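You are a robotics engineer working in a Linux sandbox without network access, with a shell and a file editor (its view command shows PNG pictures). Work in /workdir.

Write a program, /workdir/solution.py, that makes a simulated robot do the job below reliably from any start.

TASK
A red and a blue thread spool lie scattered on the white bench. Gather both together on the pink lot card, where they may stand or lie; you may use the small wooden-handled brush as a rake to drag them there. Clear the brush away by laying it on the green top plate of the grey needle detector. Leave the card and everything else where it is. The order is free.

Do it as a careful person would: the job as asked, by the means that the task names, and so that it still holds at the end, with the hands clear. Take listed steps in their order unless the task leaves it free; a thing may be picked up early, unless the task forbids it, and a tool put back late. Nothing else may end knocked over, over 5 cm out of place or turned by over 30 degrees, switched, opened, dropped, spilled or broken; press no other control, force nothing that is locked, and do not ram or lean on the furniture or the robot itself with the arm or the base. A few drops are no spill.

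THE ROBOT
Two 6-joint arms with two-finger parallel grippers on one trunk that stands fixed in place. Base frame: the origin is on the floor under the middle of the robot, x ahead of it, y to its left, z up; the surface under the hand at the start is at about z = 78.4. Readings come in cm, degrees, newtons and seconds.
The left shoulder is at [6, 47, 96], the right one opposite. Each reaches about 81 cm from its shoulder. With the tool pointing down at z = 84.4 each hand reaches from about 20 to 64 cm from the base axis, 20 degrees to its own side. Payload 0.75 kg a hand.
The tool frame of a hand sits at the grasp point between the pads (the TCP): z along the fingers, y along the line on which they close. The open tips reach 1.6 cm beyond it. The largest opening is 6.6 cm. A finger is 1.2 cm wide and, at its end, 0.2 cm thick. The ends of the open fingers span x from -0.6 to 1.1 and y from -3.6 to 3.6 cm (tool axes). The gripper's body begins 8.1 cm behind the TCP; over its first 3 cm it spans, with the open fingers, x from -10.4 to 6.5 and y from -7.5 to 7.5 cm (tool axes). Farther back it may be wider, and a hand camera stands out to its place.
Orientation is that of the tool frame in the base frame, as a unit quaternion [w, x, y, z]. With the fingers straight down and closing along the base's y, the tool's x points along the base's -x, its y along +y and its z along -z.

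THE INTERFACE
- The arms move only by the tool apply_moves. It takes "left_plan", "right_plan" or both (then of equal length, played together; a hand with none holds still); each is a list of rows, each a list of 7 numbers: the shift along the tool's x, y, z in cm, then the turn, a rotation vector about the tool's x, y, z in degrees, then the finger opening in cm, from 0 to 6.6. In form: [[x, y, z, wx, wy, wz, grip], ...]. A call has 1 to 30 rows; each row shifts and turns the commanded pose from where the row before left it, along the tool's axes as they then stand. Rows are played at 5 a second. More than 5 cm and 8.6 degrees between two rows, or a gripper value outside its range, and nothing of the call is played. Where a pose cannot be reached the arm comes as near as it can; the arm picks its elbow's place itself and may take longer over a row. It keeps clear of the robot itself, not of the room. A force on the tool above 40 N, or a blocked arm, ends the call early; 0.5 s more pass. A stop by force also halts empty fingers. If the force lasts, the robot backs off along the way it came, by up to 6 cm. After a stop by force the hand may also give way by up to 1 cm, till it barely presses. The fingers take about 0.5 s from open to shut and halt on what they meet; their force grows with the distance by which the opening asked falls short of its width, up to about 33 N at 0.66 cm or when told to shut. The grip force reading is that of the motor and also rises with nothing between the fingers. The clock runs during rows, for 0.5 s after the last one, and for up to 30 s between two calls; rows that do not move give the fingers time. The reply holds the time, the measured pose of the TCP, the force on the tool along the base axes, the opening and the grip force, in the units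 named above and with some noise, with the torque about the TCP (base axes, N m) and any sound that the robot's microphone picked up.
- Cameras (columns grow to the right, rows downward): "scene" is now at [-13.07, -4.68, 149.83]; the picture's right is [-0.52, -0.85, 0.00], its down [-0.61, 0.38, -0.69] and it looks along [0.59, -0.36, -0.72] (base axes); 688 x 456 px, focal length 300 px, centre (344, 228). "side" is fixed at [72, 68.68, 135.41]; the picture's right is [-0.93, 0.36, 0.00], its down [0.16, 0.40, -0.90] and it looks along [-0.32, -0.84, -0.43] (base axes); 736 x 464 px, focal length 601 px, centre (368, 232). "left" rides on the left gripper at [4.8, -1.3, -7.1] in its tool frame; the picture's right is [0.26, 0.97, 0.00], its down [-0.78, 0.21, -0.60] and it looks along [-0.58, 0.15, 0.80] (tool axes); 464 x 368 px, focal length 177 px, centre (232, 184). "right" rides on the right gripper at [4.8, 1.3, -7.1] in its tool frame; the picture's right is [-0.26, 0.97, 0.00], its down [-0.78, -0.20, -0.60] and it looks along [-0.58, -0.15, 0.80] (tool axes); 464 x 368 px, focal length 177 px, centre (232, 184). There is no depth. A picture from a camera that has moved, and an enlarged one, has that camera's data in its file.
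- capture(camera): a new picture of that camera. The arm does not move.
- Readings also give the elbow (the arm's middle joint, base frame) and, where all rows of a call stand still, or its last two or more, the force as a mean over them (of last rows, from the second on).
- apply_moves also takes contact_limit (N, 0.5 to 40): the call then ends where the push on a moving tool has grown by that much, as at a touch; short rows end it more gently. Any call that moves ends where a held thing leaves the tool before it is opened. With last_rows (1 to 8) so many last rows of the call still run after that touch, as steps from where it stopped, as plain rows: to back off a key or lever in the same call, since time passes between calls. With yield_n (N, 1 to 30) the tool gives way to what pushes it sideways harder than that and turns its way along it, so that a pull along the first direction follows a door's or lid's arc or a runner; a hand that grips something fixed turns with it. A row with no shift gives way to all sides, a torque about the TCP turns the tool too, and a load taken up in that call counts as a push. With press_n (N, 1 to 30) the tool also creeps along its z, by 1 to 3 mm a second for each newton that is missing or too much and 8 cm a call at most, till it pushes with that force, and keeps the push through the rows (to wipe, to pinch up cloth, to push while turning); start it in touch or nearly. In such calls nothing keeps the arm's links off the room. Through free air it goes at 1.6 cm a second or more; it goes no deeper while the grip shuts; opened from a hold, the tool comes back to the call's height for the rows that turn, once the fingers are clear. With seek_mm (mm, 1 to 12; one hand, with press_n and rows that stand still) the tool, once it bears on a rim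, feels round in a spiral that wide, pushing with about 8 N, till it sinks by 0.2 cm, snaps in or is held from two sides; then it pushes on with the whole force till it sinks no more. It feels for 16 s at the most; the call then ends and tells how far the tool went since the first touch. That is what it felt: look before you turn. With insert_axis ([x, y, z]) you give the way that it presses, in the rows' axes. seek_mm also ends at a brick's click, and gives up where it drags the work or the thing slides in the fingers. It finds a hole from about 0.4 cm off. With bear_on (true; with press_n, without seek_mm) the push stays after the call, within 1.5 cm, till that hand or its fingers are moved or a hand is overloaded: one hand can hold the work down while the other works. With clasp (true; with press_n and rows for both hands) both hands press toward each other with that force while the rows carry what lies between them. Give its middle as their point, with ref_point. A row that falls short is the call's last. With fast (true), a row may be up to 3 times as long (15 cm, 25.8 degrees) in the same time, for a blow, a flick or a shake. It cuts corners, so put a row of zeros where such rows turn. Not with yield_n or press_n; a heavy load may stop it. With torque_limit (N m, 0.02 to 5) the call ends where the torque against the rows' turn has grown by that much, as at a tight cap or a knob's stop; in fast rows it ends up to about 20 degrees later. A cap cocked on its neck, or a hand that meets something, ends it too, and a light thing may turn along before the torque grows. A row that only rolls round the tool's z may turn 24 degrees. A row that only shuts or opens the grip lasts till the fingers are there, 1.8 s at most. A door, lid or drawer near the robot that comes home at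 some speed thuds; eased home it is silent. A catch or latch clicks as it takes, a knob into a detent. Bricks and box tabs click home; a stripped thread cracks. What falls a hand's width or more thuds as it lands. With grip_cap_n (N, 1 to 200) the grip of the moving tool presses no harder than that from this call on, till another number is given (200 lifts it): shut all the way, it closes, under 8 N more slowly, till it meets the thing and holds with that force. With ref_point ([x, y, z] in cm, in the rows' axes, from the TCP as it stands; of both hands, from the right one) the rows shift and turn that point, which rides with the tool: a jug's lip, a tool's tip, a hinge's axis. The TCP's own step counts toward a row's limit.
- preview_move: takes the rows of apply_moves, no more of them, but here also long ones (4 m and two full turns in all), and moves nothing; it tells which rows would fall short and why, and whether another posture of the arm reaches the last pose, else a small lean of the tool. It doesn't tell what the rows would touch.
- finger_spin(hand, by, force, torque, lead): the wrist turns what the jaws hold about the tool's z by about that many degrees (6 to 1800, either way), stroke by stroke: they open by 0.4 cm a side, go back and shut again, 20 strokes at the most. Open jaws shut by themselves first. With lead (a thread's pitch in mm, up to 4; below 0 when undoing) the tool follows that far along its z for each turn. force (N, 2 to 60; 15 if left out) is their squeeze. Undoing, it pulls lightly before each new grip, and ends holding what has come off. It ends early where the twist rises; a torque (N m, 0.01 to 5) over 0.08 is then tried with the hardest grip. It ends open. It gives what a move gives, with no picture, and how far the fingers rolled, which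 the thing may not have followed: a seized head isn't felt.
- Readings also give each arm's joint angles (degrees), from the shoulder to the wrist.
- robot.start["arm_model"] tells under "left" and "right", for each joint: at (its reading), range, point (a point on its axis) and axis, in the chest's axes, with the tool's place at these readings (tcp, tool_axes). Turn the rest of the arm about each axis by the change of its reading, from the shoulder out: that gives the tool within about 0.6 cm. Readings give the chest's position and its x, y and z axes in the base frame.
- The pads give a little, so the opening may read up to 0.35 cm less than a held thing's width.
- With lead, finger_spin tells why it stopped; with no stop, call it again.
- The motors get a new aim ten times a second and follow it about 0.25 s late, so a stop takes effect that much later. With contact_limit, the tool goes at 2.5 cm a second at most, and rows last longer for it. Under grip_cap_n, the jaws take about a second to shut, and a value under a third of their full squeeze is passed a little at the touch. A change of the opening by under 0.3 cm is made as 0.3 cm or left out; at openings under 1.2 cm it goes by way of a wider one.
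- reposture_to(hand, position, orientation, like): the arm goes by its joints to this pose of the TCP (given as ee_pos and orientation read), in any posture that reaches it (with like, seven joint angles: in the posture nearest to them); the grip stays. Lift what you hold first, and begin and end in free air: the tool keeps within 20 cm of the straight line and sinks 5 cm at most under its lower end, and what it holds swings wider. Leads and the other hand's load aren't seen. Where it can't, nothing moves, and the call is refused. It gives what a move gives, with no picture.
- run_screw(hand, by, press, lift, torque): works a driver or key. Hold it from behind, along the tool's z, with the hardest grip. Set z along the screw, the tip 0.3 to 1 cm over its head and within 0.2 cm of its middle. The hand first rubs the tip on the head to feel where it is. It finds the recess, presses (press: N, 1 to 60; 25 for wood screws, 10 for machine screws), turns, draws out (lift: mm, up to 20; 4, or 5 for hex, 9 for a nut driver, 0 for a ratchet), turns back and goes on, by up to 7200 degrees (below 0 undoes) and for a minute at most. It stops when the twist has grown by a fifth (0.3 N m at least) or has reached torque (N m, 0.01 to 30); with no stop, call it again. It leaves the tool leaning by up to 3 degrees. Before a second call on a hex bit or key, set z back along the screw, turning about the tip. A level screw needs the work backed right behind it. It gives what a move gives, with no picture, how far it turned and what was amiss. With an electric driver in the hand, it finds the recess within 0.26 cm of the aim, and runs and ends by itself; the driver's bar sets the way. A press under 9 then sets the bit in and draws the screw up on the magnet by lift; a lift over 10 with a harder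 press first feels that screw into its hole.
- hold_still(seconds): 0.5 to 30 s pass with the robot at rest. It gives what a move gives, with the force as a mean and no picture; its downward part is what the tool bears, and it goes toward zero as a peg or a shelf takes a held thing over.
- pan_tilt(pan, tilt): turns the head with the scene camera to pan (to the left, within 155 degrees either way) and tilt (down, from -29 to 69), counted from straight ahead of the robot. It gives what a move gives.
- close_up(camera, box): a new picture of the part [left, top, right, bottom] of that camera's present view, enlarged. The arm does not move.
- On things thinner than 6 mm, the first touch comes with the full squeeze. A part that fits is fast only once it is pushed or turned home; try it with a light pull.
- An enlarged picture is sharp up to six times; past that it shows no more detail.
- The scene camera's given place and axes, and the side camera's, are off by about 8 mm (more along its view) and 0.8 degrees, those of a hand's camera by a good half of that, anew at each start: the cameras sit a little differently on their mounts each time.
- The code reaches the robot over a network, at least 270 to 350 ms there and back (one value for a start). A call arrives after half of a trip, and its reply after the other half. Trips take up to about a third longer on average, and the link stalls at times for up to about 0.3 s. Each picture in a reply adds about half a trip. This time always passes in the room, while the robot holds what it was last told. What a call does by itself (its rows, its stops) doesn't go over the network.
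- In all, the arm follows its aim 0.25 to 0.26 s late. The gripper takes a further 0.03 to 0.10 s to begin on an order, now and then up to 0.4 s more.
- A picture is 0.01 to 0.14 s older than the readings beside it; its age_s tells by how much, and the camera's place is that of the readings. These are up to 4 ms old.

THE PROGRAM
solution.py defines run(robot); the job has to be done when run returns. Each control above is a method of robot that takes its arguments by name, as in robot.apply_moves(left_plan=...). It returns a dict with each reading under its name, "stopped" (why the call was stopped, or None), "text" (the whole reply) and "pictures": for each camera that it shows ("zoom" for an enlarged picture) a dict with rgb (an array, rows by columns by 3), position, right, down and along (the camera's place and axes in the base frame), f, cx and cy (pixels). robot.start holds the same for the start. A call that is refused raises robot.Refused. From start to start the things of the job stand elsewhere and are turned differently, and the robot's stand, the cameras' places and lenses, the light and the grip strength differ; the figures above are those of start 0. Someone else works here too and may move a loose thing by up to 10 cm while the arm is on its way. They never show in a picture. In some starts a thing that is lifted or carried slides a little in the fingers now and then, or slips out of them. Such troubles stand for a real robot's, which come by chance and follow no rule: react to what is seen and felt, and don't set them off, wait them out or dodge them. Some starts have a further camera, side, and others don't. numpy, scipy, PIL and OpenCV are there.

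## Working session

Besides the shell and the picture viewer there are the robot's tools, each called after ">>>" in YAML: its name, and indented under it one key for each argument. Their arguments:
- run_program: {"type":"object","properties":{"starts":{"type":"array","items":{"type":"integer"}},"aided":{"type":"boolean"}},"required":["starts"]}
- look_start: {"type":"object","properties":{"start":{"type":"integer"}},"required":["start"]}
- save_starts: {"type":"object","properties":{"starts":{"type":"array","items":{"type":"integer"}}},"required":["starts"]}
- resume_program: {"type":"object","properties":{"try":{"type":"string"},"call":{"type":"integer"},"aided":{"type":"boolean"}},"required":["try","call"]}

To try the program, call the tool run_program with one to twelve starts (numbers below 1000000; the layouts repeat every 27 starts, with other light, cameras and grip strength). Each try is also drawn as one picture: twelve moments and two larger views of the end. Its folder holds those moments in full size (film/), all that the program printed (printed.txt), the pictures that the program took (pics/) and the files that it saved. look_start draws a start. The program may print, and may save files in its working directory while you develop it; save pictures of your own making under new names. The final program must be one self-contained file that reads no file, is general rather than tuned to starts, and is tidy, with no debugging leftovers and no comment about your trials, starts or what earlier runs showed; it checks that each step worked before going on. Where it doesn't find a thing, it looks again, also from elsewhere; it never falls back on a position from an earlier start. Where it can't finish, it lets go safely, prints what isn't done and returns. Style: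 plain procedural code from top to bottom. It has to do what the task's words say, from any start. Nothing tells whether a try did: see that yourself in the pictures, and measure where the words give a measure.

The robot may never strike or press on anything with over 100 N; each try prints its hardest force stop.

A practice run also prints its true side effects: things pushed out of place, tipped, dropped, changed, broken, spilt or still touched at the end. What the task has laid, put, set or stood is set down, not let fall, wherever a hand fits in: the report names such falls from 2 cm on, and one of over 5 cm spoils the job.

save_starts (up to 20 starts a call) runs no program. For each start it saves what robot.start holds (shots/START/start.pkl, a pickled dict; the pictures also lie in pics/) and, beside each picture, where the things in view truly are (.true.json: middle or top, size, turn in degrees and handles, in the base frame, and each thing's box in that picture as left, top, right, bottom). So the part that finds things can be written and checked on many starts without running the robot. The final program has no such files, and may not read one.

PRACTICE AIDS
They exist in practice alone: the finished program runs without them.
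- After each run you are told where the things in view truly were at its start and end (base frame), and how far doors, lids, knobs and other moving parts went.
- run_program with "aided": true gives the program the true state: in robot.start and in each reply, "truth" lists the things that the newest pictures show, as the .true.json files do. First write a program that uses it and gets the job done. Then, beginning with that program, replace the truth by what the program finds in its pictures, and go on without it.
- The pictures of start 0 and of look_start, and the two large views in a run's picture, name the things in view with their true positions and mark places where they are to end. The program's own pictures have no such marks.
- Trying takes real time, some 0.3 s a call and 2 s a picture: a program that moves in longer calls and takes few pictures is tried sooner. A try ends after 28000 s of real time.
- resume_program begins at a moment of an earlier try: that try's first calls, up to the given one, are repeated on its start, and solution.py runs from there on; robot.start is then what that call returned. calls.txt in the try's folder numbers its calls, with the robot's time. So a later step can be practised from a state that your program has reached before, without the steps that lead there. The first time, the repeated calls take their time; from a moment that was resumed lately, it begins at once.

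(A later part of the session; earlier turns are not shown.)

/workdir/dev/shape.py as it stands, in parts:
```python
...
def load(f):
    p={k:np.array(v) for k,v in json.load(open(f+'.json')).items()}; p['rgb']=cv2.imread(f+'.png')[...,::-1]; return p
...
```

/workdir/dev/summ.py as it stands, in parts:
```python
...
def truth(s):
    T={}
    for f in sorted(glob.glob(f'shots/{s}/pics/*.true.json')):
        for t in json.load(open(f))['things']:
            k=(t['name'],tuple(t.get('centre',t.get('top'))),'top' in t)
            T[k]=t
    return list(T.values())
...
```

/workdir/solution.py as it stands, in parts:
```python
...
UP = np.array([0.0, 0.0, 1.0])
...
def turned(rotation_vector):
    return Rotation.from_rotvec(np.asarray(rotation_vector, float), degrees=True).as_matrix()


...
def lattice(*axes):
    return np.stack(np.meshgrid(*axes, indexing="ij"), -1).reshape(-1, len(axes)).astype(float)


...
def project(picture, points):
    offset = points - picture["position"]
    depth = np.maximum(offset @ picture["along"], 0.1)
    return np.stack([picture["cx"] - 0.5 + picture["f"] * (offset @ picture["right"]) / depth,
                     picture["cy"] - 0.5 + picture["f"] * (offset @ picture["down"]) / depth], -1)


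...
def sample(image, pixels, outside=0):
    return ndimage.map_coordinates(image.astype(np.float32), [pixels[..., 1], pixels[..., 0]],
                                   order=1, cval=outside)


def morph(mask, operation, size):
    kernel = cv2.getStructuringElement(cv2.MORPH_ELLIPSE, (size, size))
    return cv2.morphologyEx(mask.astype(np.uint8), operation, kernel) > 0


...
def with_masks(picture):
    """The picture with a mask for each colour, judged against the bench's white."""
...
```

```bash
cd /workdir && sed -n 420,900p solution.py; ls dev runs
```

```text
def find_bench(robot, world):
    """Find the detector plate, take the bench's height from it and face the space before it."""
    for pan in (None, 0, 40, -40):
        if pan is not None:
            robot.pan_tilt(pan=pan, tilt=42)
        search(robot, world, "scene", take_picture(robot, world, "scene"), ["plate"])
        if "plate" in world["things"]:
            plate = world["things"]["plate"]
            world["bench_z"] += 0.4 * np.clip(plate["seen_z"] - plate["at"][2], -3, 3)
            robot.pan_tilt(pan=float(np.degrees(np.arctan2(plate["at"][1] + 15, 65))), tilt=48)
            return True
    return False


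def survey(robot, world):
    """Find all things anew. For what is not seen, look closer, then from elsewhere."""
    world["things"] = {"plate": world["things"]["plate"]}
    overview = take_picture(robot, world, "scene")
    search(robot, world, "scene", overview, ["plate"] + missing(world))
    map_bench(world, overview)
    spots = lattice((30, 50, 70), np.arange(-72, 90, 26), [world["bench_z"]])
    spots = spots[map_value(world["inland"], spots) > 0]
    spots = spots[np.argsort(np.linalg.norm(spots - world["things"]["plate"]["at"] + (35, 0, 0), axis=1))][:10]
    for camera in ("scene", "side"):
        if missing(world) and camera in robot.start["pictures"]:
            search(robot, world, camera, take_picture(robot, world, camera), missing(world))
            for spot in spots:
                if missing(world):
                    search(robot, world, camera, take_picture(robot, world, camera, spot, 13.0), missing(world))
    for hand in HANDS:
        if missing(world) and park(robot, world, hand, PARKS[1]):
            for camera in ("scene", hand):
                search(robot, world, camera, take_picture(robot, world, camera), missing(world))
            park(robot, world, hand)
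    for name, thing in world["things"].items():  #DBG
        print("  seen", name, thing["rest"], thing["at"].round(1), round(thing["heading"]), "score %.2f z %.1f" % (thing["score"], thing["seen_z"]))  #DBG


# ---------------------------------------------------------------- the map

def map_cells(z):
    cells = lattice(np.arange(MAP_SHAPE[0]) + MAP_CORNER[0], np.arange(MAP_SHAPE[1]) + MAP_CORNER[1], [z])
    return cells.reshape(*MAP_SHAPE[:2], 3)


def map_value(grid, points, z=0.0):
    index = np.moveaxis(points - (*MAP_CORNER, z), -1, 0)[:grid.ndim]
    return ndimage.map_coordinates(grid, index, order=1, mode="nearest")


def map_bench(world, picture):
    """Note the bench's extent and how high the other things on it may stand.

    A thing over a cell can be no higher than the point at which bare bench shows behind it.
    Only the boots are taken to be tall."""
    masks, shape, plate = picture["masks"], picture["value"].shape, world["things"]["plate"]
    cells = map_cells(world["bench_z"])
    bare = masks["pale"] | masks["pink"]
    labels = ndimage.label(morph(sample(bare & (picture["value"] > 0.7), project(picture, cells)) > 0.5,
                                 cv2.MORPH_OPEN, 3))[0]
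    bench = hull_mask(labels.shape, pixels_of(labels == np.bincount(labels[labels > 0], minlength=1).argmax()))
    world["inland"] = ndimage.distance_transform_edt(bench)

    casing = lattice(*[(-h, h) for h in DETECTOR_HALF], (0, -DETECTOR_HEIGHT))
    known = hull_mask(shape, project(picture, plate["at"] + casing @ thing_axes(plate).T))
    for name, thing in world["things"].items():
        box = lattice(*[(-h - 0.3, h + 0.3) for h in HALF[KIND[name]]])
        known |= hull_mask(shape, project(picture, thing["at"] + box @ thing_axes(thing).T))
    clutter = morph(~(bare | masks["floor"] | morph(known, cv2.MORPH_DILATE, 3)), cv2.MORPH_OPEN, 3)
    clutter = ndimage.binary_fill_holes(morph(clutter, cv2.MORPH_CLOSE, 5)) & morph(clutter, cv2.MORPH_CLOSE, 11)
    columns = cells[:, :, None] + np.arange(18)[:, None] * UP
    heights = np.cumprod(sample(clutter, project(picture, columns)) > 0.5, 2).sum(2) * (world["inland"] > 1.5)
    leather = morph(sample(masks["wood"] & clutter, project(picture, cells)) > 0.5, cv2.MORPH_OPEN, 5)
    labels = ndimage.label(morph(heights > 0, cv2.MORPH_OPEN, 5))[0]
    boots = np.isin(labels, np.unique(labels[leather & (labels > 0)])) & morph(leather, cv2.MORPH_DILATE, 11)
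    heights = np.where(morph(boots, cv2.MORPH_DILATE, 3), heights, np.minimum(heights, 6)).astype(float)
    heights[inset(cells, plate, DETECTOR_HALF) > 0] = DETECTOR_HEIGHT - 0.2
    heights[cells[..., 0] < DECK_FRONT] = DECK_TOP - world["bench_z"]
    world["heights"] = heights


def map_clearance(world, moved):
    """Note the distance from each point over the bench to the nearest thing but the moved one."""
    heights = world["heights"].copy()
    for name in JOBS:
        if name != moved and name in world["things"]:
            points = placed_points(world["things"][name])
            footprint = hull_mask(heights.shape, (points[:, :2] - MAP_CORNER)[:, ::-1])
            heights[footprint] = np.maximum(heights[footprint], points[:, 2].max() - world["bench_z"])
    world["clearance"] = ndimage.distance_transform_edt(np.arange(MAP_SHAPE[2]) >= heights[..., None])


def clearance(world, positions, axes, points):
    """For each pose, the least distance from points that ride with it to anything on the bench."""
    moved = positions[..., None, :] + points @ np.swapaxes(axes, -1, -2)
    return map_value(world["clearance"], moved, world["bench_z"]).min(-1)


def hand_points(hand, gap):
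    """Points on the fingers, the gripper's body, its cameras and the wrist, in tool axes."""
    inner = gap / 2
    half = np.vstack([lattice((-0.5, 0.5), [inner + 0.2], [1.6]), lattice((-0.8, 1.1), [inner + 0.9], [-0.5]),
                      lattice((-1.1, 1.8), [inner + 1.9], [-3]), lattice((-1.4, 2.4), (inner, inner + 3), [-5.5]),
                      lattice((-2, 3.2), (0, 3.7, 7.5), (-8.1, -11)), lattice((-6, -10.4), [2.2], (-8.1, -12)),
                      lattice((-3, 3), [3], (-15, -19, -23)), [(-8, 2.2, -15)]])
    return np.vstack([half, half * (1, -1, 1), lattice([6.2], -SIDE[hand] * np.array([0.5, 2.3]), (-7, -8.3))])


# ---------------------------------------------------------------- planning

def grips(thing):
    """The ways to hold a thing: hand, lean, the tool's yaw and the TCP's place from the thing's own."""
    if thing["kind"] == "brush":
        leans = (0, 20, 35, 40, 45, 50)
        wood = turned(RESTS["brush"][thing["rest"]][0]) @ (0, 0, 0.8)
        on_side = abs(wood[1]) > 0.1
        holds = [(180, (2.6, 0, max(wood[2], -0.4)), 2.8 if on_side else 3.2, 0.0),
                 (0, (-2.8, wood[1], wood[2]), 1.2 if on_side else 1.8, 1.5)]
    elif thing["rest"] == "lying":
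        leans, holds = (0, 10, 20, 30, 40, 50), [(turn, (0, 0, 0), 2.6, 0.0) for turn in (0, 180)]
    else:
        leans, holds = (0, 10, 20, 30, 40, 50), [(0, (0, 0, 0.35), 2.7, 0.0)]
    for hand in HANDS:
        for lean in leans:
            sin, cos = np.sin(np.radians(lean)), np.cos(np.radians(lean))
            for turn, aim, width, cost in holds:
                spare = rest_height(thing) + aim[2] - 0.5 - 0.5 * sin
                short = np.clip(1.6 - spare / cos, 0.0, 1.6)
                yield {"hand": hand, "lean": lean, "turn": turn, "width": width,
                       "offset": aim - short * tool_axes(turn, lean)[:, 2],
                       "cost": cost + lean / 50 + 0.25 * max(lean - 45, 0)}


def grip_pose(grip, at, heading):
    """The TCP's pose while it holds a thing that has this middle and heading."""
    x, y, z = grip["offset"]
    return (at + x * direction(heading) + y * direction(heading + 90.0) + z * UP,
            tool_axes(heading + grip["turn"], grip["lean"]))


def beyond(value, easy, limit):
    """A cost that rises from 0 at easy to 4 at the limit, and is infinite past it."""
    share = np.maximum((value - easy) / (limit - easy), 0)
    return np.where(share > 1, np.inf, 4 * share**2)


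def posture_cost(world, hand, position, axes):
    angles, wrist = joint_angles(hand, position + world["shift"][hand], axes)
    twist = np.maximum(np.abs(angles[..., 4]), np.abs(angles[..., 6]))
    return (beyond(np.linalg.norm(wrist, axis=-1), 57.0, 60.2) + beyond(np.hypot(wrist[..., 0], wrist[..., 1]), 22, 12)
            + beyond(twist, 145, 168) + twist / 300 + beyond(angles[..., 5], 105, 120)
            + beyond(angles[..., 5], 15, 4))


def pose_costs(world, thing, grip, places, headings, gap):
    """The cost of holding the thing at rest at each of these places and headings."""
    position, axes = grip_pose(grip, places, headings)
    cost = posture_cost(world, grip["hand"], position, axes)
    ok = np.isfinite(cost)
    position, axes, points = position[ok], axes[ok], hand_points(grip["hand"], gap)
    worst, room = cost[ok], clearance(world, position, axes, points)
    for away in (position - 10 * axes[..., 2], position + 4 * UP):
        worst = np.maximum(worst, posture_cost(world, grip["hand"], away, axes))
        room = np.minimum(room, clearance(world, away, axes, points))
    cost[ok] = worst + 2 * beyond(room, 3.0, 0.3)
    return cost


def margins(thing, sheet, places, headings):
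    """How far the whole thing would lie inside the card or plate."""
    points = places[:, None] + body_points(thing) @ np.swapaxes(turned(np.outer(headings, UP)), -1, -2)
    return inset(points, sheet).min(1)


def in_place(world, name):
    thing, sheet = world["things"].get(name), world["things"].get(GOAL[name])
    if not thing or not sheet:
        return False
    margin = margins(thing, sheet, thing["at"][None], [thing["heading"]])[0]
    return margin > (-1.0 if name == "brush" else 0.3)


def with_headings(places):
    return np.repeat(places, len(HEADINGS), 0), np.tile(HEADINGS, len(places))


def goal_poses(world, name):
    """Places and headings on the thing's goal, each with a cost."""
    thing, sheet = world["things"][name], world["things"][GOAL[name]]
    if name == "brush":
        local = lattice(np.arange(-14, 15, 2), np.arange(-4, 4.1, 0.5), [rest_height(thing)])
    else:
        local = lattice(np.arange(-3.9, 4, 0.65), (-1.2, -0.6, 0, 0.6, 1.2), [rest_height(thing)])
    places, headings = with_headings(sheet["at"] + local @ thing_axes(sheet).T)
    margin = margins(thing, sheet, places, headings)
    if name == "brush":
        cost = 2 * beyond(margin, 3.5, -0.5)
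    else:
        cost = beyond(margin, 2.4, 0.8) + np.repeat(0.5 * (np.abs(local[:, 0]) - 2.6)**2, len(HEADINGS))
    points = body_points(thing)
    room = clearance(world, places, turned(np.outer(headings, UP)), points[points[:, 2] > 0])
    cost = cost + beyond(room, 2.0, 0.4)
    return places[cost < 10], headings[cost < 10], cost[cost < 10]


def stopover_poses(world, name):
    """Free places on the bench where the thing can be set down to be taken with another grip."""
    thing = world["things"][name]
    places = lattice(np.arange(26, 56, 4), np.arange(-60, 61, 4), [world["bench_z"] + rest_height(thing)])
    size = HALF[thing["kind"]].max()
    free = ((map_value(world["inland"], places) > size + 4)
            & (map_value(world["clearance"], places, places[0, 2]) > size + 3))
    if "card" in world["things"]:
        free &= inset(places, world["things"]["card"]) < -size - 1
    places, headings = with_headings(places[free])
    return places, headings, np.linalg.norm(places - thing["at"], axis=1) / 40


def plan_move(world, name):
    """The cheapest way to bring the thing to its goal, or to a stopover from which that is easy."""
    thing = world["things"][name]
    map_clearance(world, name)
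    round_ = thing["kind"] == "spool" and thing["rest"] == "upright"
    skews = HEADINGS - thing["heading"] if round_ else np.array([0.0, -8.0, 8.0])
    goals, options = goal_poses(world, name), []
    for grip in grips(thing):
        grip["release"] = min(grip["width"] + 2.4, OPEN)
        take = pose_costs(world, thing, grip, np.tile(thing["at"], (len(skews), 1)), thing["heading"] + skews, OPEN)
        take += (0 if round_ else np.abs(skews) / 8) + 1.5 * world["failed"].count((name, grip["hand"], grip["lean"]))
        put = goals[2] + pose_costs(world, thing, grip, goals[0], goals[1], grip["release"])
        options.append((dict(grip, skew=skews[take.argmin()]), take.min() + grip["cost"], put))

    def cheapest(poses, put_costs, onto):
        plans = [{"cost": take + put.min(), "grip": grip, "onto": onto,
                  "at": poses[0][put.argmin()], "heading": poses[1][put.argmin()]}
                 for (grip, take, _), put in zip(options, put_costs) if len(put)]
        return min(plans, key=lambda plan: plan["cost"], default={"cost": np.inf})

    plan = cheapest(goals, [put for _, _, put in options], GOAL[name])
    least = min(grip["cost"] + put.min(initial=np.inf) for grip, _, put in options)
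    if plan["cost"] > least + 5:
        stops = stopover_poses(world, name)
        there = [pose_costs(world, thing, grip, stops[0], stops[1], OPEN) for grip, _, _ in options]
        onward = np.min([cost + grip["cost"] + put.min(initial=np.inf)
                         for cost, (grip, _, put) in zip(there, options)], 0)
        if round_:
            onward = np.repeat(onward.reshape(-1, len(HEADINGS)).min(1), len(HEADINGS))
        stopover = cheapest(stops, [cost + stops[2] + onward + 4 for cost in there], None)
        plan = min(plan, stopover, key=lambda option: option["cost"])
    return plan if np.isfinite(plan["cost"]) else None


def carrying_path(world, thing, grip, start, end):
    """Poses from one (position, yaw) to another that keep the held thing low but clear of all else."""
    hand = grip["hand"]
    share = np.linspace(0, 1, 4 + int(np.linalg.norm(end[0] - start[0]) / 2.5))
    line = start[0] + np.outer(share, end[0] - start[0])
    outward = np.degrees(np.arctan2(*(line - SHOULDER[hand]).T[1::-1]))
    yaws = outward + np.interp(share, (0, 1), (wrapped(start[1] - outward[0]), wrapped(end[1] - outward[-1])))
    axes = tool_axes(yaws, grip["lean"])
    held = (body_points(thing) - grip["offset"]) @ tool_axes(grip["turn"], grip["lean"])
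    points = np.vstack([hand_points(hand, grip["width"]), held])
    levels = min(start[0][2], end[0][2]) + np.arange(22.0)
    trials = line[:, None] * (1, 1, 0) + levels[:, None] * UP
    room = clearance(world, trials - world["shift"][hand], axes[:, None], points)
    heights = levels[(room >= np.minimum(room.max(1, keepdims=True), 2.8)).argmax(1)]
    heights[[0, -1]] = start[0][2], end[0][2]
    apart = np.linalg.norm((line[:, None] - line)[..., :2], axis=-1)
    line[1:-1, 2] = (heights - 1.2 * apart).max(1)[1:-1]
    return list(zip(line, axes))


# ---------------------------------------------------------------- moving

def play(robot, world, hand, poses, step=2.5, **options):
    """Command the tool along these poses. False if the move was stopped."""
    position, axes = world["aim"][hand]
    rows = []
    for next_position, next_axes in poses:
        turn = Rotation.from_matrix(axes.T @ next_axes).as_rotvec(degrees=True)
        count = 1 + int(max(np.linalg.norm(next_position - position) / step, np.linalg.norm(turn) / 7))
        for _ in range(count):
            shift = axes.T @ (next_position - position) / count
            rows.append([float(v) for v in (*shift, *(turn / count), world["grip"][hand])])
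            axes = axes @ turned(turn / count)
        position = next_position
    for first in range(0, len(rows), 30):
        world["reading"] = robot.apply_moves(**{hand + "_plan": rows[first:first + 30]}, **options)
        if world["reading"]["stopped"]:
            print("    stop:", world["reading"]["stopped"][:90], world["reading"][hand + "_wrist_force"])  #DBG
            world["aim"][hand] = hand_pose(world, hand)
            return False
    world["aim"][hand] = position, axes
    return True


def steer(robot, world, hand, position, axes=None, step=2.0, **options):
    """Move the command by as much as the tool is read to be off this pose."""
    (aim, aim_axes), (now, now_axes) = world["aim"][hand], hand_pose(world, hand)
    target = aim + position - now, aim_axes if axes is None else axes @ now_axes.T @ aim_axes
    return play(robot, world, hand, [target, target], step, **options)


def set_fingers(robot, world, hand, *gaps):
    """Open or shut the fingers through these openings; give the opening that they reach."""
    world["grip"][hand] = gaps[-1]
    rows = [[0, 0, 0, 0, 0, 0, float(gap)] for gap in gaps + gaps[-1:] * 3]
    world["reading"] = robot.apply_moves(**{hand + "_plan": rows})
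    return world["reading"][hand + "_finger_gap"]


def swing(robot, world, hand, position, axes):
    """Go to a pose through free air, by the joints. False if the arm did not get there."""
    x, y, z, w = Rotation.from_matrix(axes).as_quat().tolist()
    try:
        world["reading"] = robot.reposture_to(hand=hand, position=position.tolist(), orientation=[w, x, y, z],
                                              like=joint_angles(hand, position, axes)[0].tolist())
    except robot.Refused as refusal:
        print(f"The {hand} arm could not move: {refusal}")
        return False
    world["aim"][hand] = hand_pose(world, hand) if world["reading"]["stopped"] else (position, axes)
    return not world["reading"]["stopped"]


def raised(world, hand, position, axes):
    """The pose that results when the shoulder lifts the whole arm above everything on the bench."""
    hinge = direction(-SIDE[hand] * joint_angles(hand, position, axes)[0][0] - 90.0)
    for angle in range(0, 42, 2):
        lift = turned(angle * hinge)
        lifted = SHOULDER[hand] + lift @ (position - SHOULDER[hand])
        if lifted[2] > world["bench_z"] + 24:
            break
    return lifted, lift @ axes


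def park(robot, world, hand, place=PARKS[0]):
    """Lift the arm and take it out of the head camera's view."""
    if hand_pose(world, hand)[0][2] < world["bench_z"] + 20:
        swing(robot, world, hand, *raised(world, hand, *hand_pose(world, hand)))
    pose = np.multiply(place, (1, SIDE[hand], 1)), tool_axes(0.0, 0.0)
    return swing(robot, world, hand, *pose) or play(robot, world, hand, [pose])


def calibrate(robot, world, hand):
    """Once for each hand, find from its fingertips where its camera really sits."""
    if hand not in world["mount_error"]:
        picture = take_picture(robot, world, hand)
        error = find_mount_error(picture, *hand_pose(world, hand), world["reading"][hand + "_finger_gap"])
        print("    mount", error)  #DBG
        if error is not None:
            world["mount_error"][hand] = error


def holding(world, grip):
    return abs(world["reading"][grip["hand"] + "_finger_gap"] - grip["width"] + 0.2) < 0.75


def let_go(robot, world, hand, gap=OPEN):
    """Open the fingers gently and draw them back along themselves."""
    now = world["reading"][hand + "_finger_gap"]
    set_fingers(robot, world, hand, min(now + 0.3, OPEN), min(now + 0.8, OPEN), max(gap, min(now + 1.5, OPEN)))
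    position, axes = hand_pose(world, hand)
    steer(robot, world, hand, position + SAG * UP - 9 * axes[:, 2], step=1.5)


def pick_up(robot, world, name, grip):
    """Close in on the thing by the hand camera and grip it. Gives its middle and heading, or None."""
    hand, thing = grip["hand"], world["things"][name]
    seen = dict(thing, at=thing["at"] + world["shift"][hand])
    position, axes = grip_pose(grip, seen["at"], thing["heading"] + grip["skew"])
    hover = position - 10 * axes[:, 2]
    if not (swing(robot, world, hand, *raised(world, hand, hover, axes))
            and swing(robot, world, hand, hover + 3 * UP, axes)):
        return None
    world["grip"][hand] = OPEN
    steer(robot, world, hand, hover, axes)
    set_fingers(robot, world, hand, OPEN)
    allowed = 3.5 + sum(entry[0] == name for entry in world["failed"])
    for look, stand_off in enumerate((7.0, 4.5, 0.0) if name == "brush" else (6.5, 4.0, 2.0, 0.0)):
        calibrate(robot, world, hand)
        last, seen = seen, look_closely(robot, world, hand, name, seen["at"], 1.5 if look else 4.0, seen)
        print("    look", seen and (seen["rest"], seen["at"].round(2), round(seen["heading"]), round(seen["score"], 2)), "tcp", hand_pose(world, hand)[0])  #DBG
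        if not seen or seen["rest"] != thing["rest"] or np.linalg.norm(seen["at"] - last["at"]) > allowed:
            print(f"The {name} is not where it was seen.")
            steer(robot, world, hand, hand_pose(world, hand)[0] + 6 * UP)
            return None
        if thing["kind"] == "spool" and thing["rest"] == "upright":
            seen["heading"] = thing["heading"]
        elif thing["kind"] == "spool":
            seen["heading"] = thing["heading"] + wrapped(2 * (seen["heading"] - thing["heading"])) / 2
        position, axes = grip_pose(grip, seen["at"], seen["heading"] + grip["skew"])
        if (abs(wrapped(seen["heading"] - thing["heading"])) > 15
                or not steer(robot, world, hand, position - stand_off * axes[:, 2], axes, 0.5, contact_limit=22)):
            print(f"The way to the {name} is not clear.")
            let_go(robot, world, hand)
            return None
    for _ in range(3):
        print("    off", ((hand_pose(world, hand)[0] - position) @ axes).round(2))  #DBG
        if np.linalg.norm(hand_pose(world, hand)[0] - position) > 0.25:
            steer(robot, world, hand, position)
        else:  #DBG
            break  #DBG
    world["shift"][hand] = np.clip(seen["at"] - thing["at"], -3, 3)
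    set_fingers(robot, world, hand, grip["width"] + 1.6, grip["width"] + 0.8, grip["width"], 0.0)
    print("    gap", world["reading"][hand + "_finger_gap"], "shift", world["shift"][hand].round(2), np.round(world["reading"][hand + "_joint angles"]))  #DBG
    if not holding(world, grip):
        print(f"The fingers missed the {name}.")
        let_go(robot, world, hand)
        return None
    return seen["at"] + hand_pose(world, hand)[0] - position, seen["heading"] + grip["skew"]


def lower(robot, world, hand, position, axes):
    """Bring what is held down to about this pose, until it is felt to bear on what is beneath."""
    for height in (3.0, 1.4):
        if hand_pose(world, hand)[0][2] > position[2] + height:
            steer(robot, world, hand, position + height * UP, axes, 1.0)
    for _ in range(6):
        before = hand_pose(world, hand)[0]
        arrived = steer(robot, world, hand, np.array([*before[:2], position[2] - 1.8]), step=0.25, contact_limit=4)
        now = hand_pose(world, hand)[0]
        print("    lower", (before - position).round(2), (now - position).round(2), arrived)  #DBG
        if arrived or now[2] < position[2] + 0.3 or before[2] - now[2] < 0.04:
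            break


def put_down(robot, world, name, plan, taken_at, taken_heading):
    """Carry the held thing to its planned place, set it down and let go. False if it was lost."""
    grip, thing, hand = plan["grip"], world["things"][name], plan["grip"]["hand"]
    at, heading = plan["at"] + world["shift"][hand], plan["heading"]
    start = grip_pose(grip, taken_at, taken_heading)[0] + 2.5 * UP
    look_out = 4.0 * UP - 9.0 * direction(heading + grip["turn"]) * (plan["onto"] == "plate")
    end = grip_pose(grip, at, heading)[0] + look_out
    path = carrying_path(world, thing, grip, (start, taken_heading + grip["turn"]), (end, heading + grip["turn"]))
    print("    path z", np.round([p[2] - start[2] + 2.5 for p, _ in path]))  #DBG
    arrived = play(robot, world, hand, [(position + SAG * UP, axes) for position, axes in path])
    print("    carried", (hand_pose(world, hand)[0] - end).round(2), world["reading"][hand + "_finger_gap"], np.round(world["reading"][hand + "_joint angles"]))  #DBG
    if not arrived:
        set_fingers(robot, world, hand, 0.0)
    if world["reading"][hand + "_finger_gap"] < 0.5:
        print(f"The {name} slipped from the fingers.")
        steer(robot, world, hand, hand_pose(world, hand)[0] + 8 * UP)
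        return False
    if not arrived:
        print(f"The way with the {name} was blocked.")
        position, axes = hand_pose(world, hand)
        position[2] = support_z(world, position) + world["shift"][hand][2] + rest_height(thing) + grip["offset"][2]
    else:
        if plan["onto"]:
            sheet = world["things"][plan["onto"]]
            expected = dict(sheet, at=sheet["at"] + world["shift"][hand])
            seen = look_closely(robot, world, hand, plan["onto"], expected["at"], 3.0, expected)
            print("    sheet", seen and ((seen["at"] - expected["at"]).round(2), round(seen["heading"] - sheet["heading"]), round(seen["score"], 2)))  #DBG
            if seen and np.linalg.norm(seen["at"] - expected["at"]) < 3.5:
                turn = wrapped(2 * (seen["heading"] - sheet["heading"])) / 2
                at = seen["at"] + turned(turn * UP) @ (plan["at"] - sheet["at"])
        position, axes = grip_pose(grip, at, heading)
        steer(robot, world, hand, position + 4.5 * UP, axes)
    lower(robot, world, hand, position, axes)
    let_go(robot, world, hand, grip["release"])
    return arrived


# ---------------------------------------------------------------- the job

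def run(robot):
    world = {"reading": robot.start, "bench_z": ROUGH_BENCH_Z, "things": {}, "failed": [],
             "mount": {}, "mount_error": {}, "grip": {hand: OPEN for hand in HANDS},
             "shift": {hand: np.zeros(3) for hand in HANDS}}
    world["aim"] = {hand: hand_pose(world, hand) for hand in HANDS}
    for hand in HANDS:
        park(robot, world, hand)
    if not find_bench(robot, world):
        print("Not done: the needle detector was not found, and nothing was moved.")
        return

    survey(robot, world)
    for _ in range(MAX_ROUNDS):
        waiting = [name for name in JOBS if name in world["things"] and GOAL[name] in world["things"]
                   and not in_place(world, name)]
dev:
base.py
col.py
mont.py
pnp.py
reach.py
shape.py
summ.py
t_mount.py
tips.py
tips2.py
tips3.py

runs:
003_start0
004_start10
004_start14
004_start18
004_start6
005_start6
```

```bash
cd /workdir && sed -n 895,930p solution.py; cat dev/summ.py dev/t_mount.py dev/mont.py; ls shots/0 shots/0/pics; nproc
```

```text
        return

    survey(robot, world)
    for _ in range(MAX_ROUNDS):
        waiting = [name for name in JOBS if name in world["things"] and GOAL[name] in world["things"]
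                   and not in_place(world, name)]
        waiting.sort(key=lambda name: sum(entry[0] == name for entry in world["failed"]) // 3)
        plans = ((name, plan_move(world, name)) for name in waiting)
        name, plan = next(((name, plan) for name, plan in plans if plan), (None, None))
        if not plan:
            break
        grip = plan["grip"]
        print(f"Moving the {name} onto the {plan['onto'] or 'bench'} with the {grip['hand']} hand.")
        print("   ", {k: (np.round(v, 1).tolist() if not isinstance(v, str) else v) for k, v in grip.items()}, plan["at"].round(1), plan["heading"], "cost %.1f" % plan["cost"], "t", world["reading"]["time"])  #DBG
        taken = pick_up(robot, world, name, grip)
        if not (taken and put_down(robot, world, name, plan, *taken)):
            world["failed"].append((name, grip["hand"], grip["lean"]))
        park(robot, world, grip["hand"])
        survey(robot, world)

    undone = [name for name in JOBS if not in_place(world, name)]
    for name in undone:
        print(f"Not done: the {name} is not seen on the {GOAL[name]}.")
    if not undone:
        print("Done: both spools are on the card and the brush lies on the plate.")
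import pickle,json,glob,sys
import numpy as np
def truth(s):
    T={}
    for f in sorted(glob.glob(f'shots/{s}/pics/*.true.json')):
        for t in json.load(open(f))['things']:
            k=(t['name'],tuple(t.get('centre',t.get('top'))),'top' in t)
            T[k]=t
    return list(T.values())
if __name__=='__main__':
  for s in range(int(sys.argv[1]),int(sys.argv[2])):
    d=pickle.load(open(f'shots/{s}/start.pkl','rb'))
    print('==',s,list(d['pictures']),d['head pan, tilt'],d['left_ee_pos'],d['right_ee_pos'],d['pictures']['scene']['position'],d['pictures']['scene']['f'],d['pictures']['left']['f'],d['chest position'])
    for t in truth(s):
        if t['name'] in('thread spool','lot card','suede brush','detector plate'):
            print('   ',t['name'],t.get('centre',t.get('top')),t['size'],t['yaw'],t.get('tilt'),t.get('foot_top_z'))
import sys,pickle,time; sys.path.insert(0,'.'); sys.path.insert(0,'dev')
from solution import *
import base
np.set_printoptions(suppress=True,precision=2,linewidth=200)
for h in HANDS:
    L=[]
    for s in range(40):
        d=pickle.load(open(f'shots/{s}/start.pkl','rb')); w={'reading':d}
        t=time.time(); e=find_mount_error(with_masks(d['pictures'][h]),*hand_pose(w,h),6.6)
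        if e is not None: L.append(e)
    L=np.array(L); print(h,len(L),L.mean(0),L.std(0),L.min(0),L.max(0),time.time()-t, joint_angles(h,*hand_pose(w,h))[0],d[h+'_joint angles'])
for d in('runs/004_start6','runs/004_start10','runs/004_start14'):
    log,tips=pickle.load(open(d+'/log.pkl','rb'))
    print(*[find_mount_error(with_masks(e['pic']),*base.pose(e['r'],e['h']),6.6) for e in log])
import sys,cv2,numpy as np
out=sys.argv[1]; cols=int(sys.argv[2]); sc=float(sys.argv[3]); fs=sys.argv[4:]
ims=[]
for f in fs:
    im=cv2.imread(f); im=cv2.resize(im,None,fx=sc,fy=sc,interpolation=cv2.INTER_AREA if sc<1 else cv2.INTER_CUBIC)
    cv2.putText(im,'/'.join(f.split('/')[-3:]).replace('pics/',''),(3,14),0,0.5,(0,255,255),1); ims.append(im)
h=max(i.shape[0] for i in ims); w=max(i.shape[1] for i in ims)
rows=(len(ims)+cols-1)//cols
M=np.zeros((rows*h,cols*w,3),np.uint8)
for k,i in enumerate(ims): M[k//cols*h:k//cols*h+i.shape[0],k%cols*w:k%cols*w+i.shape[1]]=i
cv2.imwrite(out,M)
shots/0:
pics
start.pkl

shots/0/pics:
000_left.json
000_left.png
000_left.true.json
000_right.json
000_right.png
000_right.true.json
000_scene.json
000_scene.png
000_scene.true.json
000_side.json
000_side.png
000_side.true.json
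2
```

>>> run_program:
  starts: [0]

```text
start 0: the program ran to its end; ended at 204 s after 154 calls; force stops 0; side effects: none; picture: runs/006_start0/film.png
truly, at the start (base frame, cm): thread spool middle [42.3, 7.4, 80.5], turned 151.0 degrees; lot card top [40.5, -7.4, 78.4], turned -76.0 degrees; thread spool middle [29.5, 3.2, 80.5], turned -90.0 degrees; suede brush middle [30.3, -40.7, 79.8], turned 19.0 degrees; detector plate top [77.0, -24.6, 86.5], turned -90.0 degrees; lot card middle [40.5, -7.4, 78.4], turned -73.0 degrees; count key middle [54.8, -6.8, 83.5], slid to -0.0 (shut 0.0, open 0.5); zero key middle [54.9, -8.8, 83.5], slid to -0.0 (shut 0.0, open 0.5); single boot upper from beside the counter middle [60.6, 8.2, 85.0]; tally counter middle [54.8, -7.6, 80.8], turned -89.0 degrees; eraser middle [55.3, -45.1, 79.0], turned -19.0 degrees; detector power key middle [64.3, -40.7, 83.3], slid to -0.0 (shut 0.0, open 0.2); detector test card middle [56.1, -17.5, 78.6], turned -83.0 degrees; single boot upper from before the crate middle [59.6, 28.0, 85.0]
truly, at the end (base frame, cm): thread spool middle [41.4, -9.7, 80.6], turned -169.0 degrees; lot card top [40.6, -7.3, 78.4], turned -76.0 degrees; thread spool middle [39.8, -4.6, 80.6], turned -109.0 degrees; suede brush middle [77.2, -33.8, 88.0], turned -151.0 degrees; detector plate top [77.0, -24.6, 86.5], turned -90.0 degrees
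truly, parts that move: count key slides from 0 (shut) to 5 (open) mm: -0 at the start, -0 to -0 on the way, -0 at the end; zero key slides from 0 (shut) to 5 (open) mm: -0 at the start, -0 to -0 on the way, -0 at the end; detector power key slides from 0 (shut) to 2 (open) mm: -0 at the start, -0 to -0 on the way, -0 at the end
t [41.7 -7.7 78.6] 107 score 1.00 z 78.2
  seen brush upright [ 77.8 -33.7  88.1] -153 score 1.00 z 87.9
  seen red spool upright [40.8 -4.9 80.8] 174 score 0.92 z 80.0
  seen blue spool upright [43.3  6.9 80.8] 7 score 0.92 z 79.5
Moving the blue spool onto the card with the right hand.
    {'hand': 'right', 'lean': 30, 'turn': 0, 'width': 2.7, 'offset': [0.0, 0.0, 0.4], 'cost': 0.6, 'release': 5.1, 'skew': 52.7} [ 42.4 -10.2  80.8] 90.0 cost 0.9 t 133.3
    look ('upright', array([42.6 ,  8.33, 80.89]), 7, np.float64(0.94)) tcp [39.49  3.93 90.  ]
    stop: stopped in row 9 (right hand): the force on the tool changed by as much as was asked; the  [9.5, 12.7, -2.3]
The way to the blue spool is not clear.
  seen plate upright [ 77.3 -24.5  86.7] 89 score 1.00 z 88.2
  seen card upright [41.6 -7.7 78.6] 107 score 1.00 z 78.3
  seen brush upright [ 77.8 -33.7  88.1] -153 score 1.00 z 87.9
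  seen red spool upright [40.8 -4.9 80.8] 174 score 0.92 z 80.0
  seen blue spool upright [43.4  6.9 80.8] 10 score 0.91 z 79.5
Moving the blue spool onto the card with the right hand.
    {'hand': 'right', 'lean': 40, 'turn': 0, 'width': 2.7, 'offset': [0.0, 0.0, 0.4], 'cost': 0.8, 'release': 5.1, 'skew': 49.7} [ 42.4 -10.2  80.8] 100.0 cost 1.2 t 155.2
    look ('upright', array([42.73,  7.95, 81.21]), 10, np.float64(0.94)) tcp [38.8   2.73 88.99]
    look ('upright', array([42.66,  7.77, 81.22]), 10, np.float64(0.95)) tcp [40.16  4.19 85.75]
    look ('upright', array([42.62,  7.77, 81.18]), 10, np.float64(0.97)) tcp [41.39  5.6  84.79]
    look ('upright', array([42.54,  7.69, 81.23]), 10, np.float64(0.92)) tcp [42.03  6.44 83.02]
    off [-0.05 -0.24  0.09]
    off [-0.07  0.02  0.09]
    gap 2.13 shift [-0.81  0.77  0.48] [56. 49.  0. 69.  6. 22. -8.]
    path z [2. 2. 4. 4. 6. 8. 8. 8. 8. 4.]
    carried [0.05 0.09 1.34] 2.13 [ 34.  31.   0.  93.  49.  50. -97.]
    sheet (array([ 0.28, -0.38, -0.01]), -4, np.float64(1.0))
    stop: stopped in row 9 (right hand): the force on the tool changed by as much as was asked; the  [2.3, 1.8, 1.7]
    lower [ 0.04 -0.13  1.44] [ 0.1  -0.06 -0.15] False
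  seen plate upright [ 77.4 -24.6  86.7] 90 score 1.00 z 88.3
  seen card upright [41.7 -7.6 78.6] 107 score 1.00 z 78.2
  seen brush upright [ 77.8 -33.7  88.1] -153 score 1.00 z 87.9
  seen red spool upright [40.8 -4.9 80.8] 175 score 0.93 z 80.0
  seen blue spool upright [42.5 -9.9 80.8] 171 score 0.91 z 79.6
Done: both spools are on the card and the brush lies on the plate.
```

```bash
cd /workdir && cat runs/006_start0/printed.txt | head -80
```

```text
  seen plate upright [ 77.4 -24.5  86.7] 90 score 1.00 z 88.4
  seen card upright [41.6 -7.7 78.6] 107 score 1.00 z 78.2
  seen brush upright [ 31.5 -40.4  80. ] 18 score 0.99 z 79.2
  seen red spool upright [30.7  2.8 80.8] 8 score 0.94 z 79.6
  seen blue spool upright [43.4  6.9 80.8] 10 score 0.91 z 79.6
Moving the brush onto the bench with the right hand.
    {'hand': 'right', 'lean': 0, 'turn': 0, 'width': 1.8, 'offset': [-2.8, 0.0, 0.8], 'cost': 1.5, 'release': 4.2, 'skew': 0.0} [ 38. -36.  80.] 100.0 cost 10.6 t 3.2
    mount [-0.56 -0.11  0.71]
    look ('upright', array([ 30.88, -40.07,  80.16]), 17, np.float64(1.0)) tcp [ 29.02 -41.2   91.28]
    look None tcp [ 28.31 -40.95  87.8 ]
The brush is not where it was seen.
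  seen plate upright [ 77.4 -24.5  86.7] 90 score 1.00 z 88.3
  seen card upright [41.6 -7.7 78.6] 107 score 1.00 z 78.2
  seen brush upright [ 36.8 -47.4  80. ] 29 score 1.00 z 79.1
  seen red spool upright [30.7  2.8 80.8] 8 score 0.94 z 79.5
  seen blue spool upright [43.4  6.9 80.8] 10 score 0.91 z 79.5
Moving the brush onto the plate with the right hand.
    {'hand': 'right', 'lean': 45, 'turn': 180, 'width': 3.2, 'offset': [2.6, 0.0, 0.8], 'cost': 0.9, 'release': 5.6, 'skew': 8.0} [ 77.3 -34.5  88.1] -150.0 cost 8.0 t 24.6
    look ('upright', array([ 35.36, -47.26,  79.08]), 28, np.float64(0.99)) tcp [ 44.81 -41.55  88.09]
    look ('upright', array([ 35.22, -47.45,  79.35]), 28, np.float64(0.98)) tcp [ 40.98 -42.72  83.45]
    look ('upright', array([ 35.3 , -47.43,  79.32]), 28, np.float64(1.0)) tcp [ 39.86 -43.99  83.48]
    off [-0.21 -0.07 -0.14]
    off [-0.13  0.01 -0.1 ]
    gap 3.08 shift [-1.51 -0.06 -0.68] [ 12.  37.   0.  99. -17.  86. 164.]
    path z [ 2.  2.  2.  2.  2.  2.  4.  6.  6.  6.  8.  8. 10. 10. 10. 12.]
    carried [-0.39  0.09  0.59] 3.12 [ -0.  29.   0.  84.  40.  33. -58.]
    sheet (array([2.34, 0.09, 0.87]), -5, np.float64(0.86))
    stop: stopped in row 3 (right hand): the force on the tool changed by as much as was asked; the  [-13.2, -1.0, -2.8]
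    lower [-0.08 -0.02  0.95] [-0.12 -0.02  0.84] False
    stop: stopped in row 2 (right hand): the force on the tool changed by as much as was asked; the  [-19.0, -1.1, -2.2]
    lower [-0.12 -0.02  0.84] [-0.17 -0.04  0.86] False
  seen plate upright [ 77.4 -24.6  86.7] 90 score 1.00 z 88.5
  seen card upright [41.6 -7.7 78.6] 107 score 1.00 z 78.2
  seen brush upright [ 77.8 -33.7  88.1] -153 score 1.00 z 87.9
  seen red spool upright [30.7  2.8 80.8] 8 score 0.94 z 79.5
  seen blue spool upright [43.4  6.9 80.8] 10 score 0.91 z 79.5
Moving the red spool onto the card with the right hand.
    {'hand': 'right', 'lean': 0, 'turn': 0, 'width': 2.7, 'offset': [0.0, 0.0, 0.4], 'cost': 0.0, 'release': 5.1, 'skew': 62.3} [40.9 -5.2 80.8] 50.0 cost 0.0 t 72.3
    look ('upright', array([29.21,  4.4 , 80.44]), 8, np.float64(0.96)) tcp [29.24  2.79 90.77]
    stop: stopped in row 4 (right hand): the force on the tool changed by as much as was asked; the  [8.9, 19.0, 1.4]
The way to the red spool is not clear.
  seen plate upright [ 77.3 -24.5  86.7] 90 score 1.00 z 88.4
  seen card upright [41.6 -7.7 78.6] 107 score 1.00 z 78.2
  seen brush upright [ 77.8 -33.7  88.1] -153 score 1.00 z 87.9
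  seen red spool upright [30.7  2.8 80.8] 5 score 0.94 z 79.5
  seen blue spool upright [43.4  6.9 80.8] 7 score 0.91 z 79.5
Moving the red spool onto the card with the right hand.
    {'hand': 'right', 'lean': 10, 'turn': 0, 'width': 2.7, 'offset': [0.0, 0.0, 0.4], 'cost': 0.2, 'release': 5.1, 'skew': 64.7} [40.9 -5.2 80.8] 50.0 cost 0.2 t 91.7
    look ('upright', array([29.31,  4.44, 80.54]), 5, np.float64(0.95)) tcp [28.51  1.19 90.58]
    look ('upright', array([29.27,  4.2 , 80.61]), 5, np.float64(0.96)) tcp [28.97  2.98 86.92]
    look ('upright', array([29.26,  4.09, 80.63]), 5, np.float64(0.96)) tcp [28.97  3.72 85.  ]
    look ('upright', array([29.2 ,  3.95, 80.54]), 5, np.float64(0.96)) tcp [29.13  4.07 83.09]
    off [-0.06  0.03 -0.08]
    gap 1.98 shift [-1.46  1.18 -0.21] [65. 45.  0. 70.  1. 55. -5.]
    path z [2. 2. 2. 2. 2. 2. 2. 2. 4.]
    carried [-0.82 -0.52 -1.56] 1.98 [53. 40.  0. 74. -0. 60.  2.]
    sheet (array([ 0.11, -0.12,  0.31]), -2, np.float64(1.0))
    stop: stopped in row 2 (right hand): the force on the tool changed by as much as was asked; the  [-5.4, -5.7, -2.2]
    lower [0.13 0.11 2.81] [0.06 0.09 2.77] False
    stop: stopped in row 3 (right hand): the force on the tool changed by as much as was asked; the  [1.9, 3.1, 0.5]
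    lower [0.06 0.09 2.77] [0.07 0.1  2.77] False
  seen plate upright [ 77.3 -24.5  86.7] 90 score 1.00 z 88.2
  seen card upright [41.7 -7.7 78.6] 107 score 1.00 z 78.2
  seen brush upright [ 77.8 -33.7  88.1] -153 score 1.00 z 87.9
  seen red spool upright [40.8 -4.9 80.8] 174 score 0.92 z 80.0
  seen blue spool upright [43.3  6.9 80.8] 7 score 0.92 z 79.5
Moving the blue spool onto the card with the right hand.
    {'hand': 'right', 'lean': 30, 'turn': 0, 'width': 2.7, 'offset': [0.0, 0.0, 0.4], 'cost': 0.6, 'release': 5.1, 'skew': 52.7} [ 42.4 -10.2  80.8] 90.0 cost 0.9 t 133.3
    look ('upright', array([42.6 ,  8.33, 80.89]), 7, np.float64(0.94)) tcp [39.49  3.93 90.  ]
    stop: stopped in row 9 (right hand): the force on the tool changed by as much as was asked; the  [9.5, 12.7, -2.3]
The way to the blue spool is not clear.
  seen plate upright [ 77.3 -24.5  86.7] 89 score 1.00 z 88.2
  seen card upright [41.6 -7.7 78.6] 107 score 1.00 z 78.3
  seen brush upright [ 77.8 -33.7  88.1] -153 score 1.00 z 87.9
  seen red spool upright [40.8 -4.9 80.8] 174 score 0.92 z 80.0
  seen blue spool upright [43.4  6.9 80.8] 10 score 0.91 z 79.5
Moving the blue spool onto the card with the right hand.
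    {'hand': 'right', 'lean': 40, 'turn': 0, 'width': 2.7, 'offset': [0.0, 0.0, 0.4], 'cost': 0.8, 'release': 5.1, 'skew': 49.7} [ 42.4 -10.2  80.8] 100.0 cost 1.2 t 155.2
    look ('upright', array([42.73,  7.95, 81.21]), 10, np.float64(0.94)) tcp [38.8   2.73 88.99]
    look ('upright', array([42.66,  7.77, 81.22]), 10, np.float64(0.95)) tcp [40.16  4.19 85.75]
```

View /workdir/runs/006_start0/film.png

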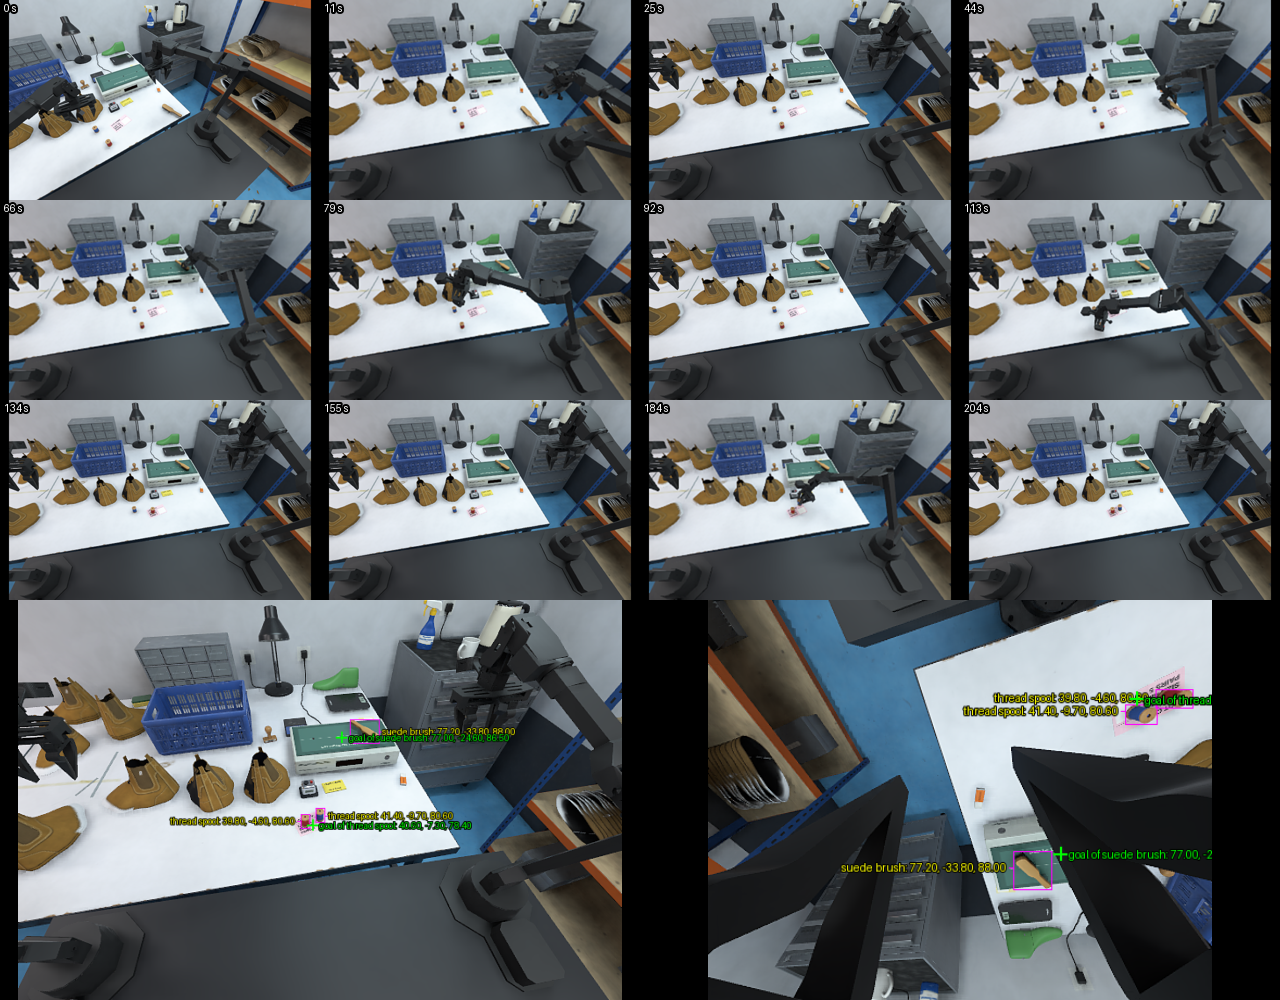

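```bash
cd /workdir && cat > dev/t_plate.py <<'E'
import sys,pickle; sys.path.insert(0,'.'); sys.path.insert(0,'dev')
from solution import *
from summ import truth
np.set_printoptions(suppress=True,precision=2,linewidth=200)
L=[]
for s in range(40):
    d=pickle.load(open(f'shots/{s}/start.pkl','rb'))
    t=[t for t in truth(s) if t['name']=='detector plate' and 'top' in t][0]
    for cam in ('scene','side'):
        if cam not in d['pictures']: continue
        p=with_masks(d['pictures'][cam])
        top=np.array(t['top']); A=turned(t['yaw']*UP)
        g=lattice(np.arange(-25,25,.1),np.arange(-15,15,.1),[0])
        m=(sample(p['masks']['green'],project(p,top+g@A.T))>.5).reshape(500,300)
        m=morph(morph(m,cv2.MORPH_OPEN,5),cv2.MORPH_CLOSE,21)
        if m.sum()<68000: continue
        (a,b),(w,h),an=cv2.minAreaRect(np.argwhere(m).astype(np.float32))
        L.append([cam=='side',a/10-25,b/10-15,np.median(m.sum(0)[m.sum(0)>0])/10,np.median(m.sum(1)[m.sum(1)>0])/10,max(w,h)/10,min(w,h)/10])
L=np.array(L); print(len(L)); print(L[L[:,0]==0].mean(0),L[L[:,0]==0].std(0)); print(L[L[:,0]==1].mean(0),L[L[:,0]==1].std(0))
E
python3 dev/t_plate.py; ls runs/006_start0/pics/*.png | head -40; head -30 runs/006_start0/calls.txt
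```

```text
41
[ 0.   -0.22  1.05 38.76 20.19 40.36 20.87] [0.   0.89 1.54 2.03 0.6  0.54 0.68]
[ 1.    0.29 -0.16 40.09 19.77 41.24 20.2 ] [0.   1.75 0.74 1.83 0.7  1.23 0.37]
runs/006_start0/pics/000_left.png
runs/006_start0/pics/000_right.png
runs/006_start0/pics/000_scene.png
runs/006_start0/pics/000_side.png
runs/006_start0/pics/003_scene.png
runs/006_start0/pics/004_zoom.png
runs/006_start0/pics/006_scene.png
runs/006_start0/pics/007_zoom.png
runs/006_start0/pics/008_zoom.png
runs/006_start0/pics/009_zoom.png
runs/006_start0/pics/010_zoom.png
runs/006_start0/pics/011_zoom.png
runs/006_start0/pics/017_right.png
runs/006_start0/pics/018_zoom.png
runs/006_start0/pics/021_zoom.png
runs/006_start0/pics/026_scene.png
runs/006_start0/pics/027_zoom.png
runs/006_start0/pics/028_zoom.png
runs/006_start0/pics/029_zoom.png
runs/006_start0/pics/030_zoom.png
runs/006_start0/pics/031_zoom.png
runs/006_start0/pics/037_zoom.png
runs/006_start0/pics/040_zoom.png
runs/006_start0/pics/042_zoom.png
runs/006_start0/pics/050_zoom.png
runs/006_start0/pics/063_scene.png
runs/006_start0/pics/064_zoom.png
runs/006_start0/pics/065_zoom.png
runs/006_start0/pics/066_zoom.png
runs/006_start0/pics/067_zoom.png
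runs/006_start0/pics/068_zoom.png
runs/006_start0/pics/069_zoom.png
runs/006_start0/pics/075_zoom.png
runs/006_start0/pics/082_scene.png
runs/006_start0/pics/083_zoom.png
runs/006_start0/pics/084_zoom.png
runs/006_start0/pics/085_zoom.png
runs/006_start0/pics/086_zoom.png
runs/006_start0/pics/087_zoom.png
runs/006_start0/pics/088_zoom.png
1 1.8 s reposture_to
2 3.2 s reposture_to
3 3.5 s capture
4 4.0 s close_up
5 5.7 s pan_tilt
6 6.0 s capture
7 6.5 s close_up
8 7.0 s close_up
9 7.5 s close_up
10 8.0 s close_up
11 8.6 s close_up
12 11.2 s reposture_to
13 12.7 s reposture_to
14 14.1 s apply_moves
15 15.7 s apply_moves
16 16.0 s capture
17 16.5 s close_up
18 19.1 s apply_moves
19 19.4 s close_up
20 21.1 s apply_moves
21 22.6 s reposture_to
22 24.6 s reposture_to
23 24.9 s capture
24 25.4 s close_up
25 25.9 s close_up
26 26.4 s close_up
27 26.9 s close_up
28 27.4 s close_up
29 30.8 s reposture_to
30 32.1 s reposture_to
```

```bash
cd /workdir && P=runs/006_start0/pics; python3 dev/mont.py /tmp/m.png 3 0.8 $P/007_zoom.png $P/018_zoom.png $P/021_zoom.png $P/037_zoom.png $P/042_zoom.png $P/050_zoom.png
```

```text
(no output)
```

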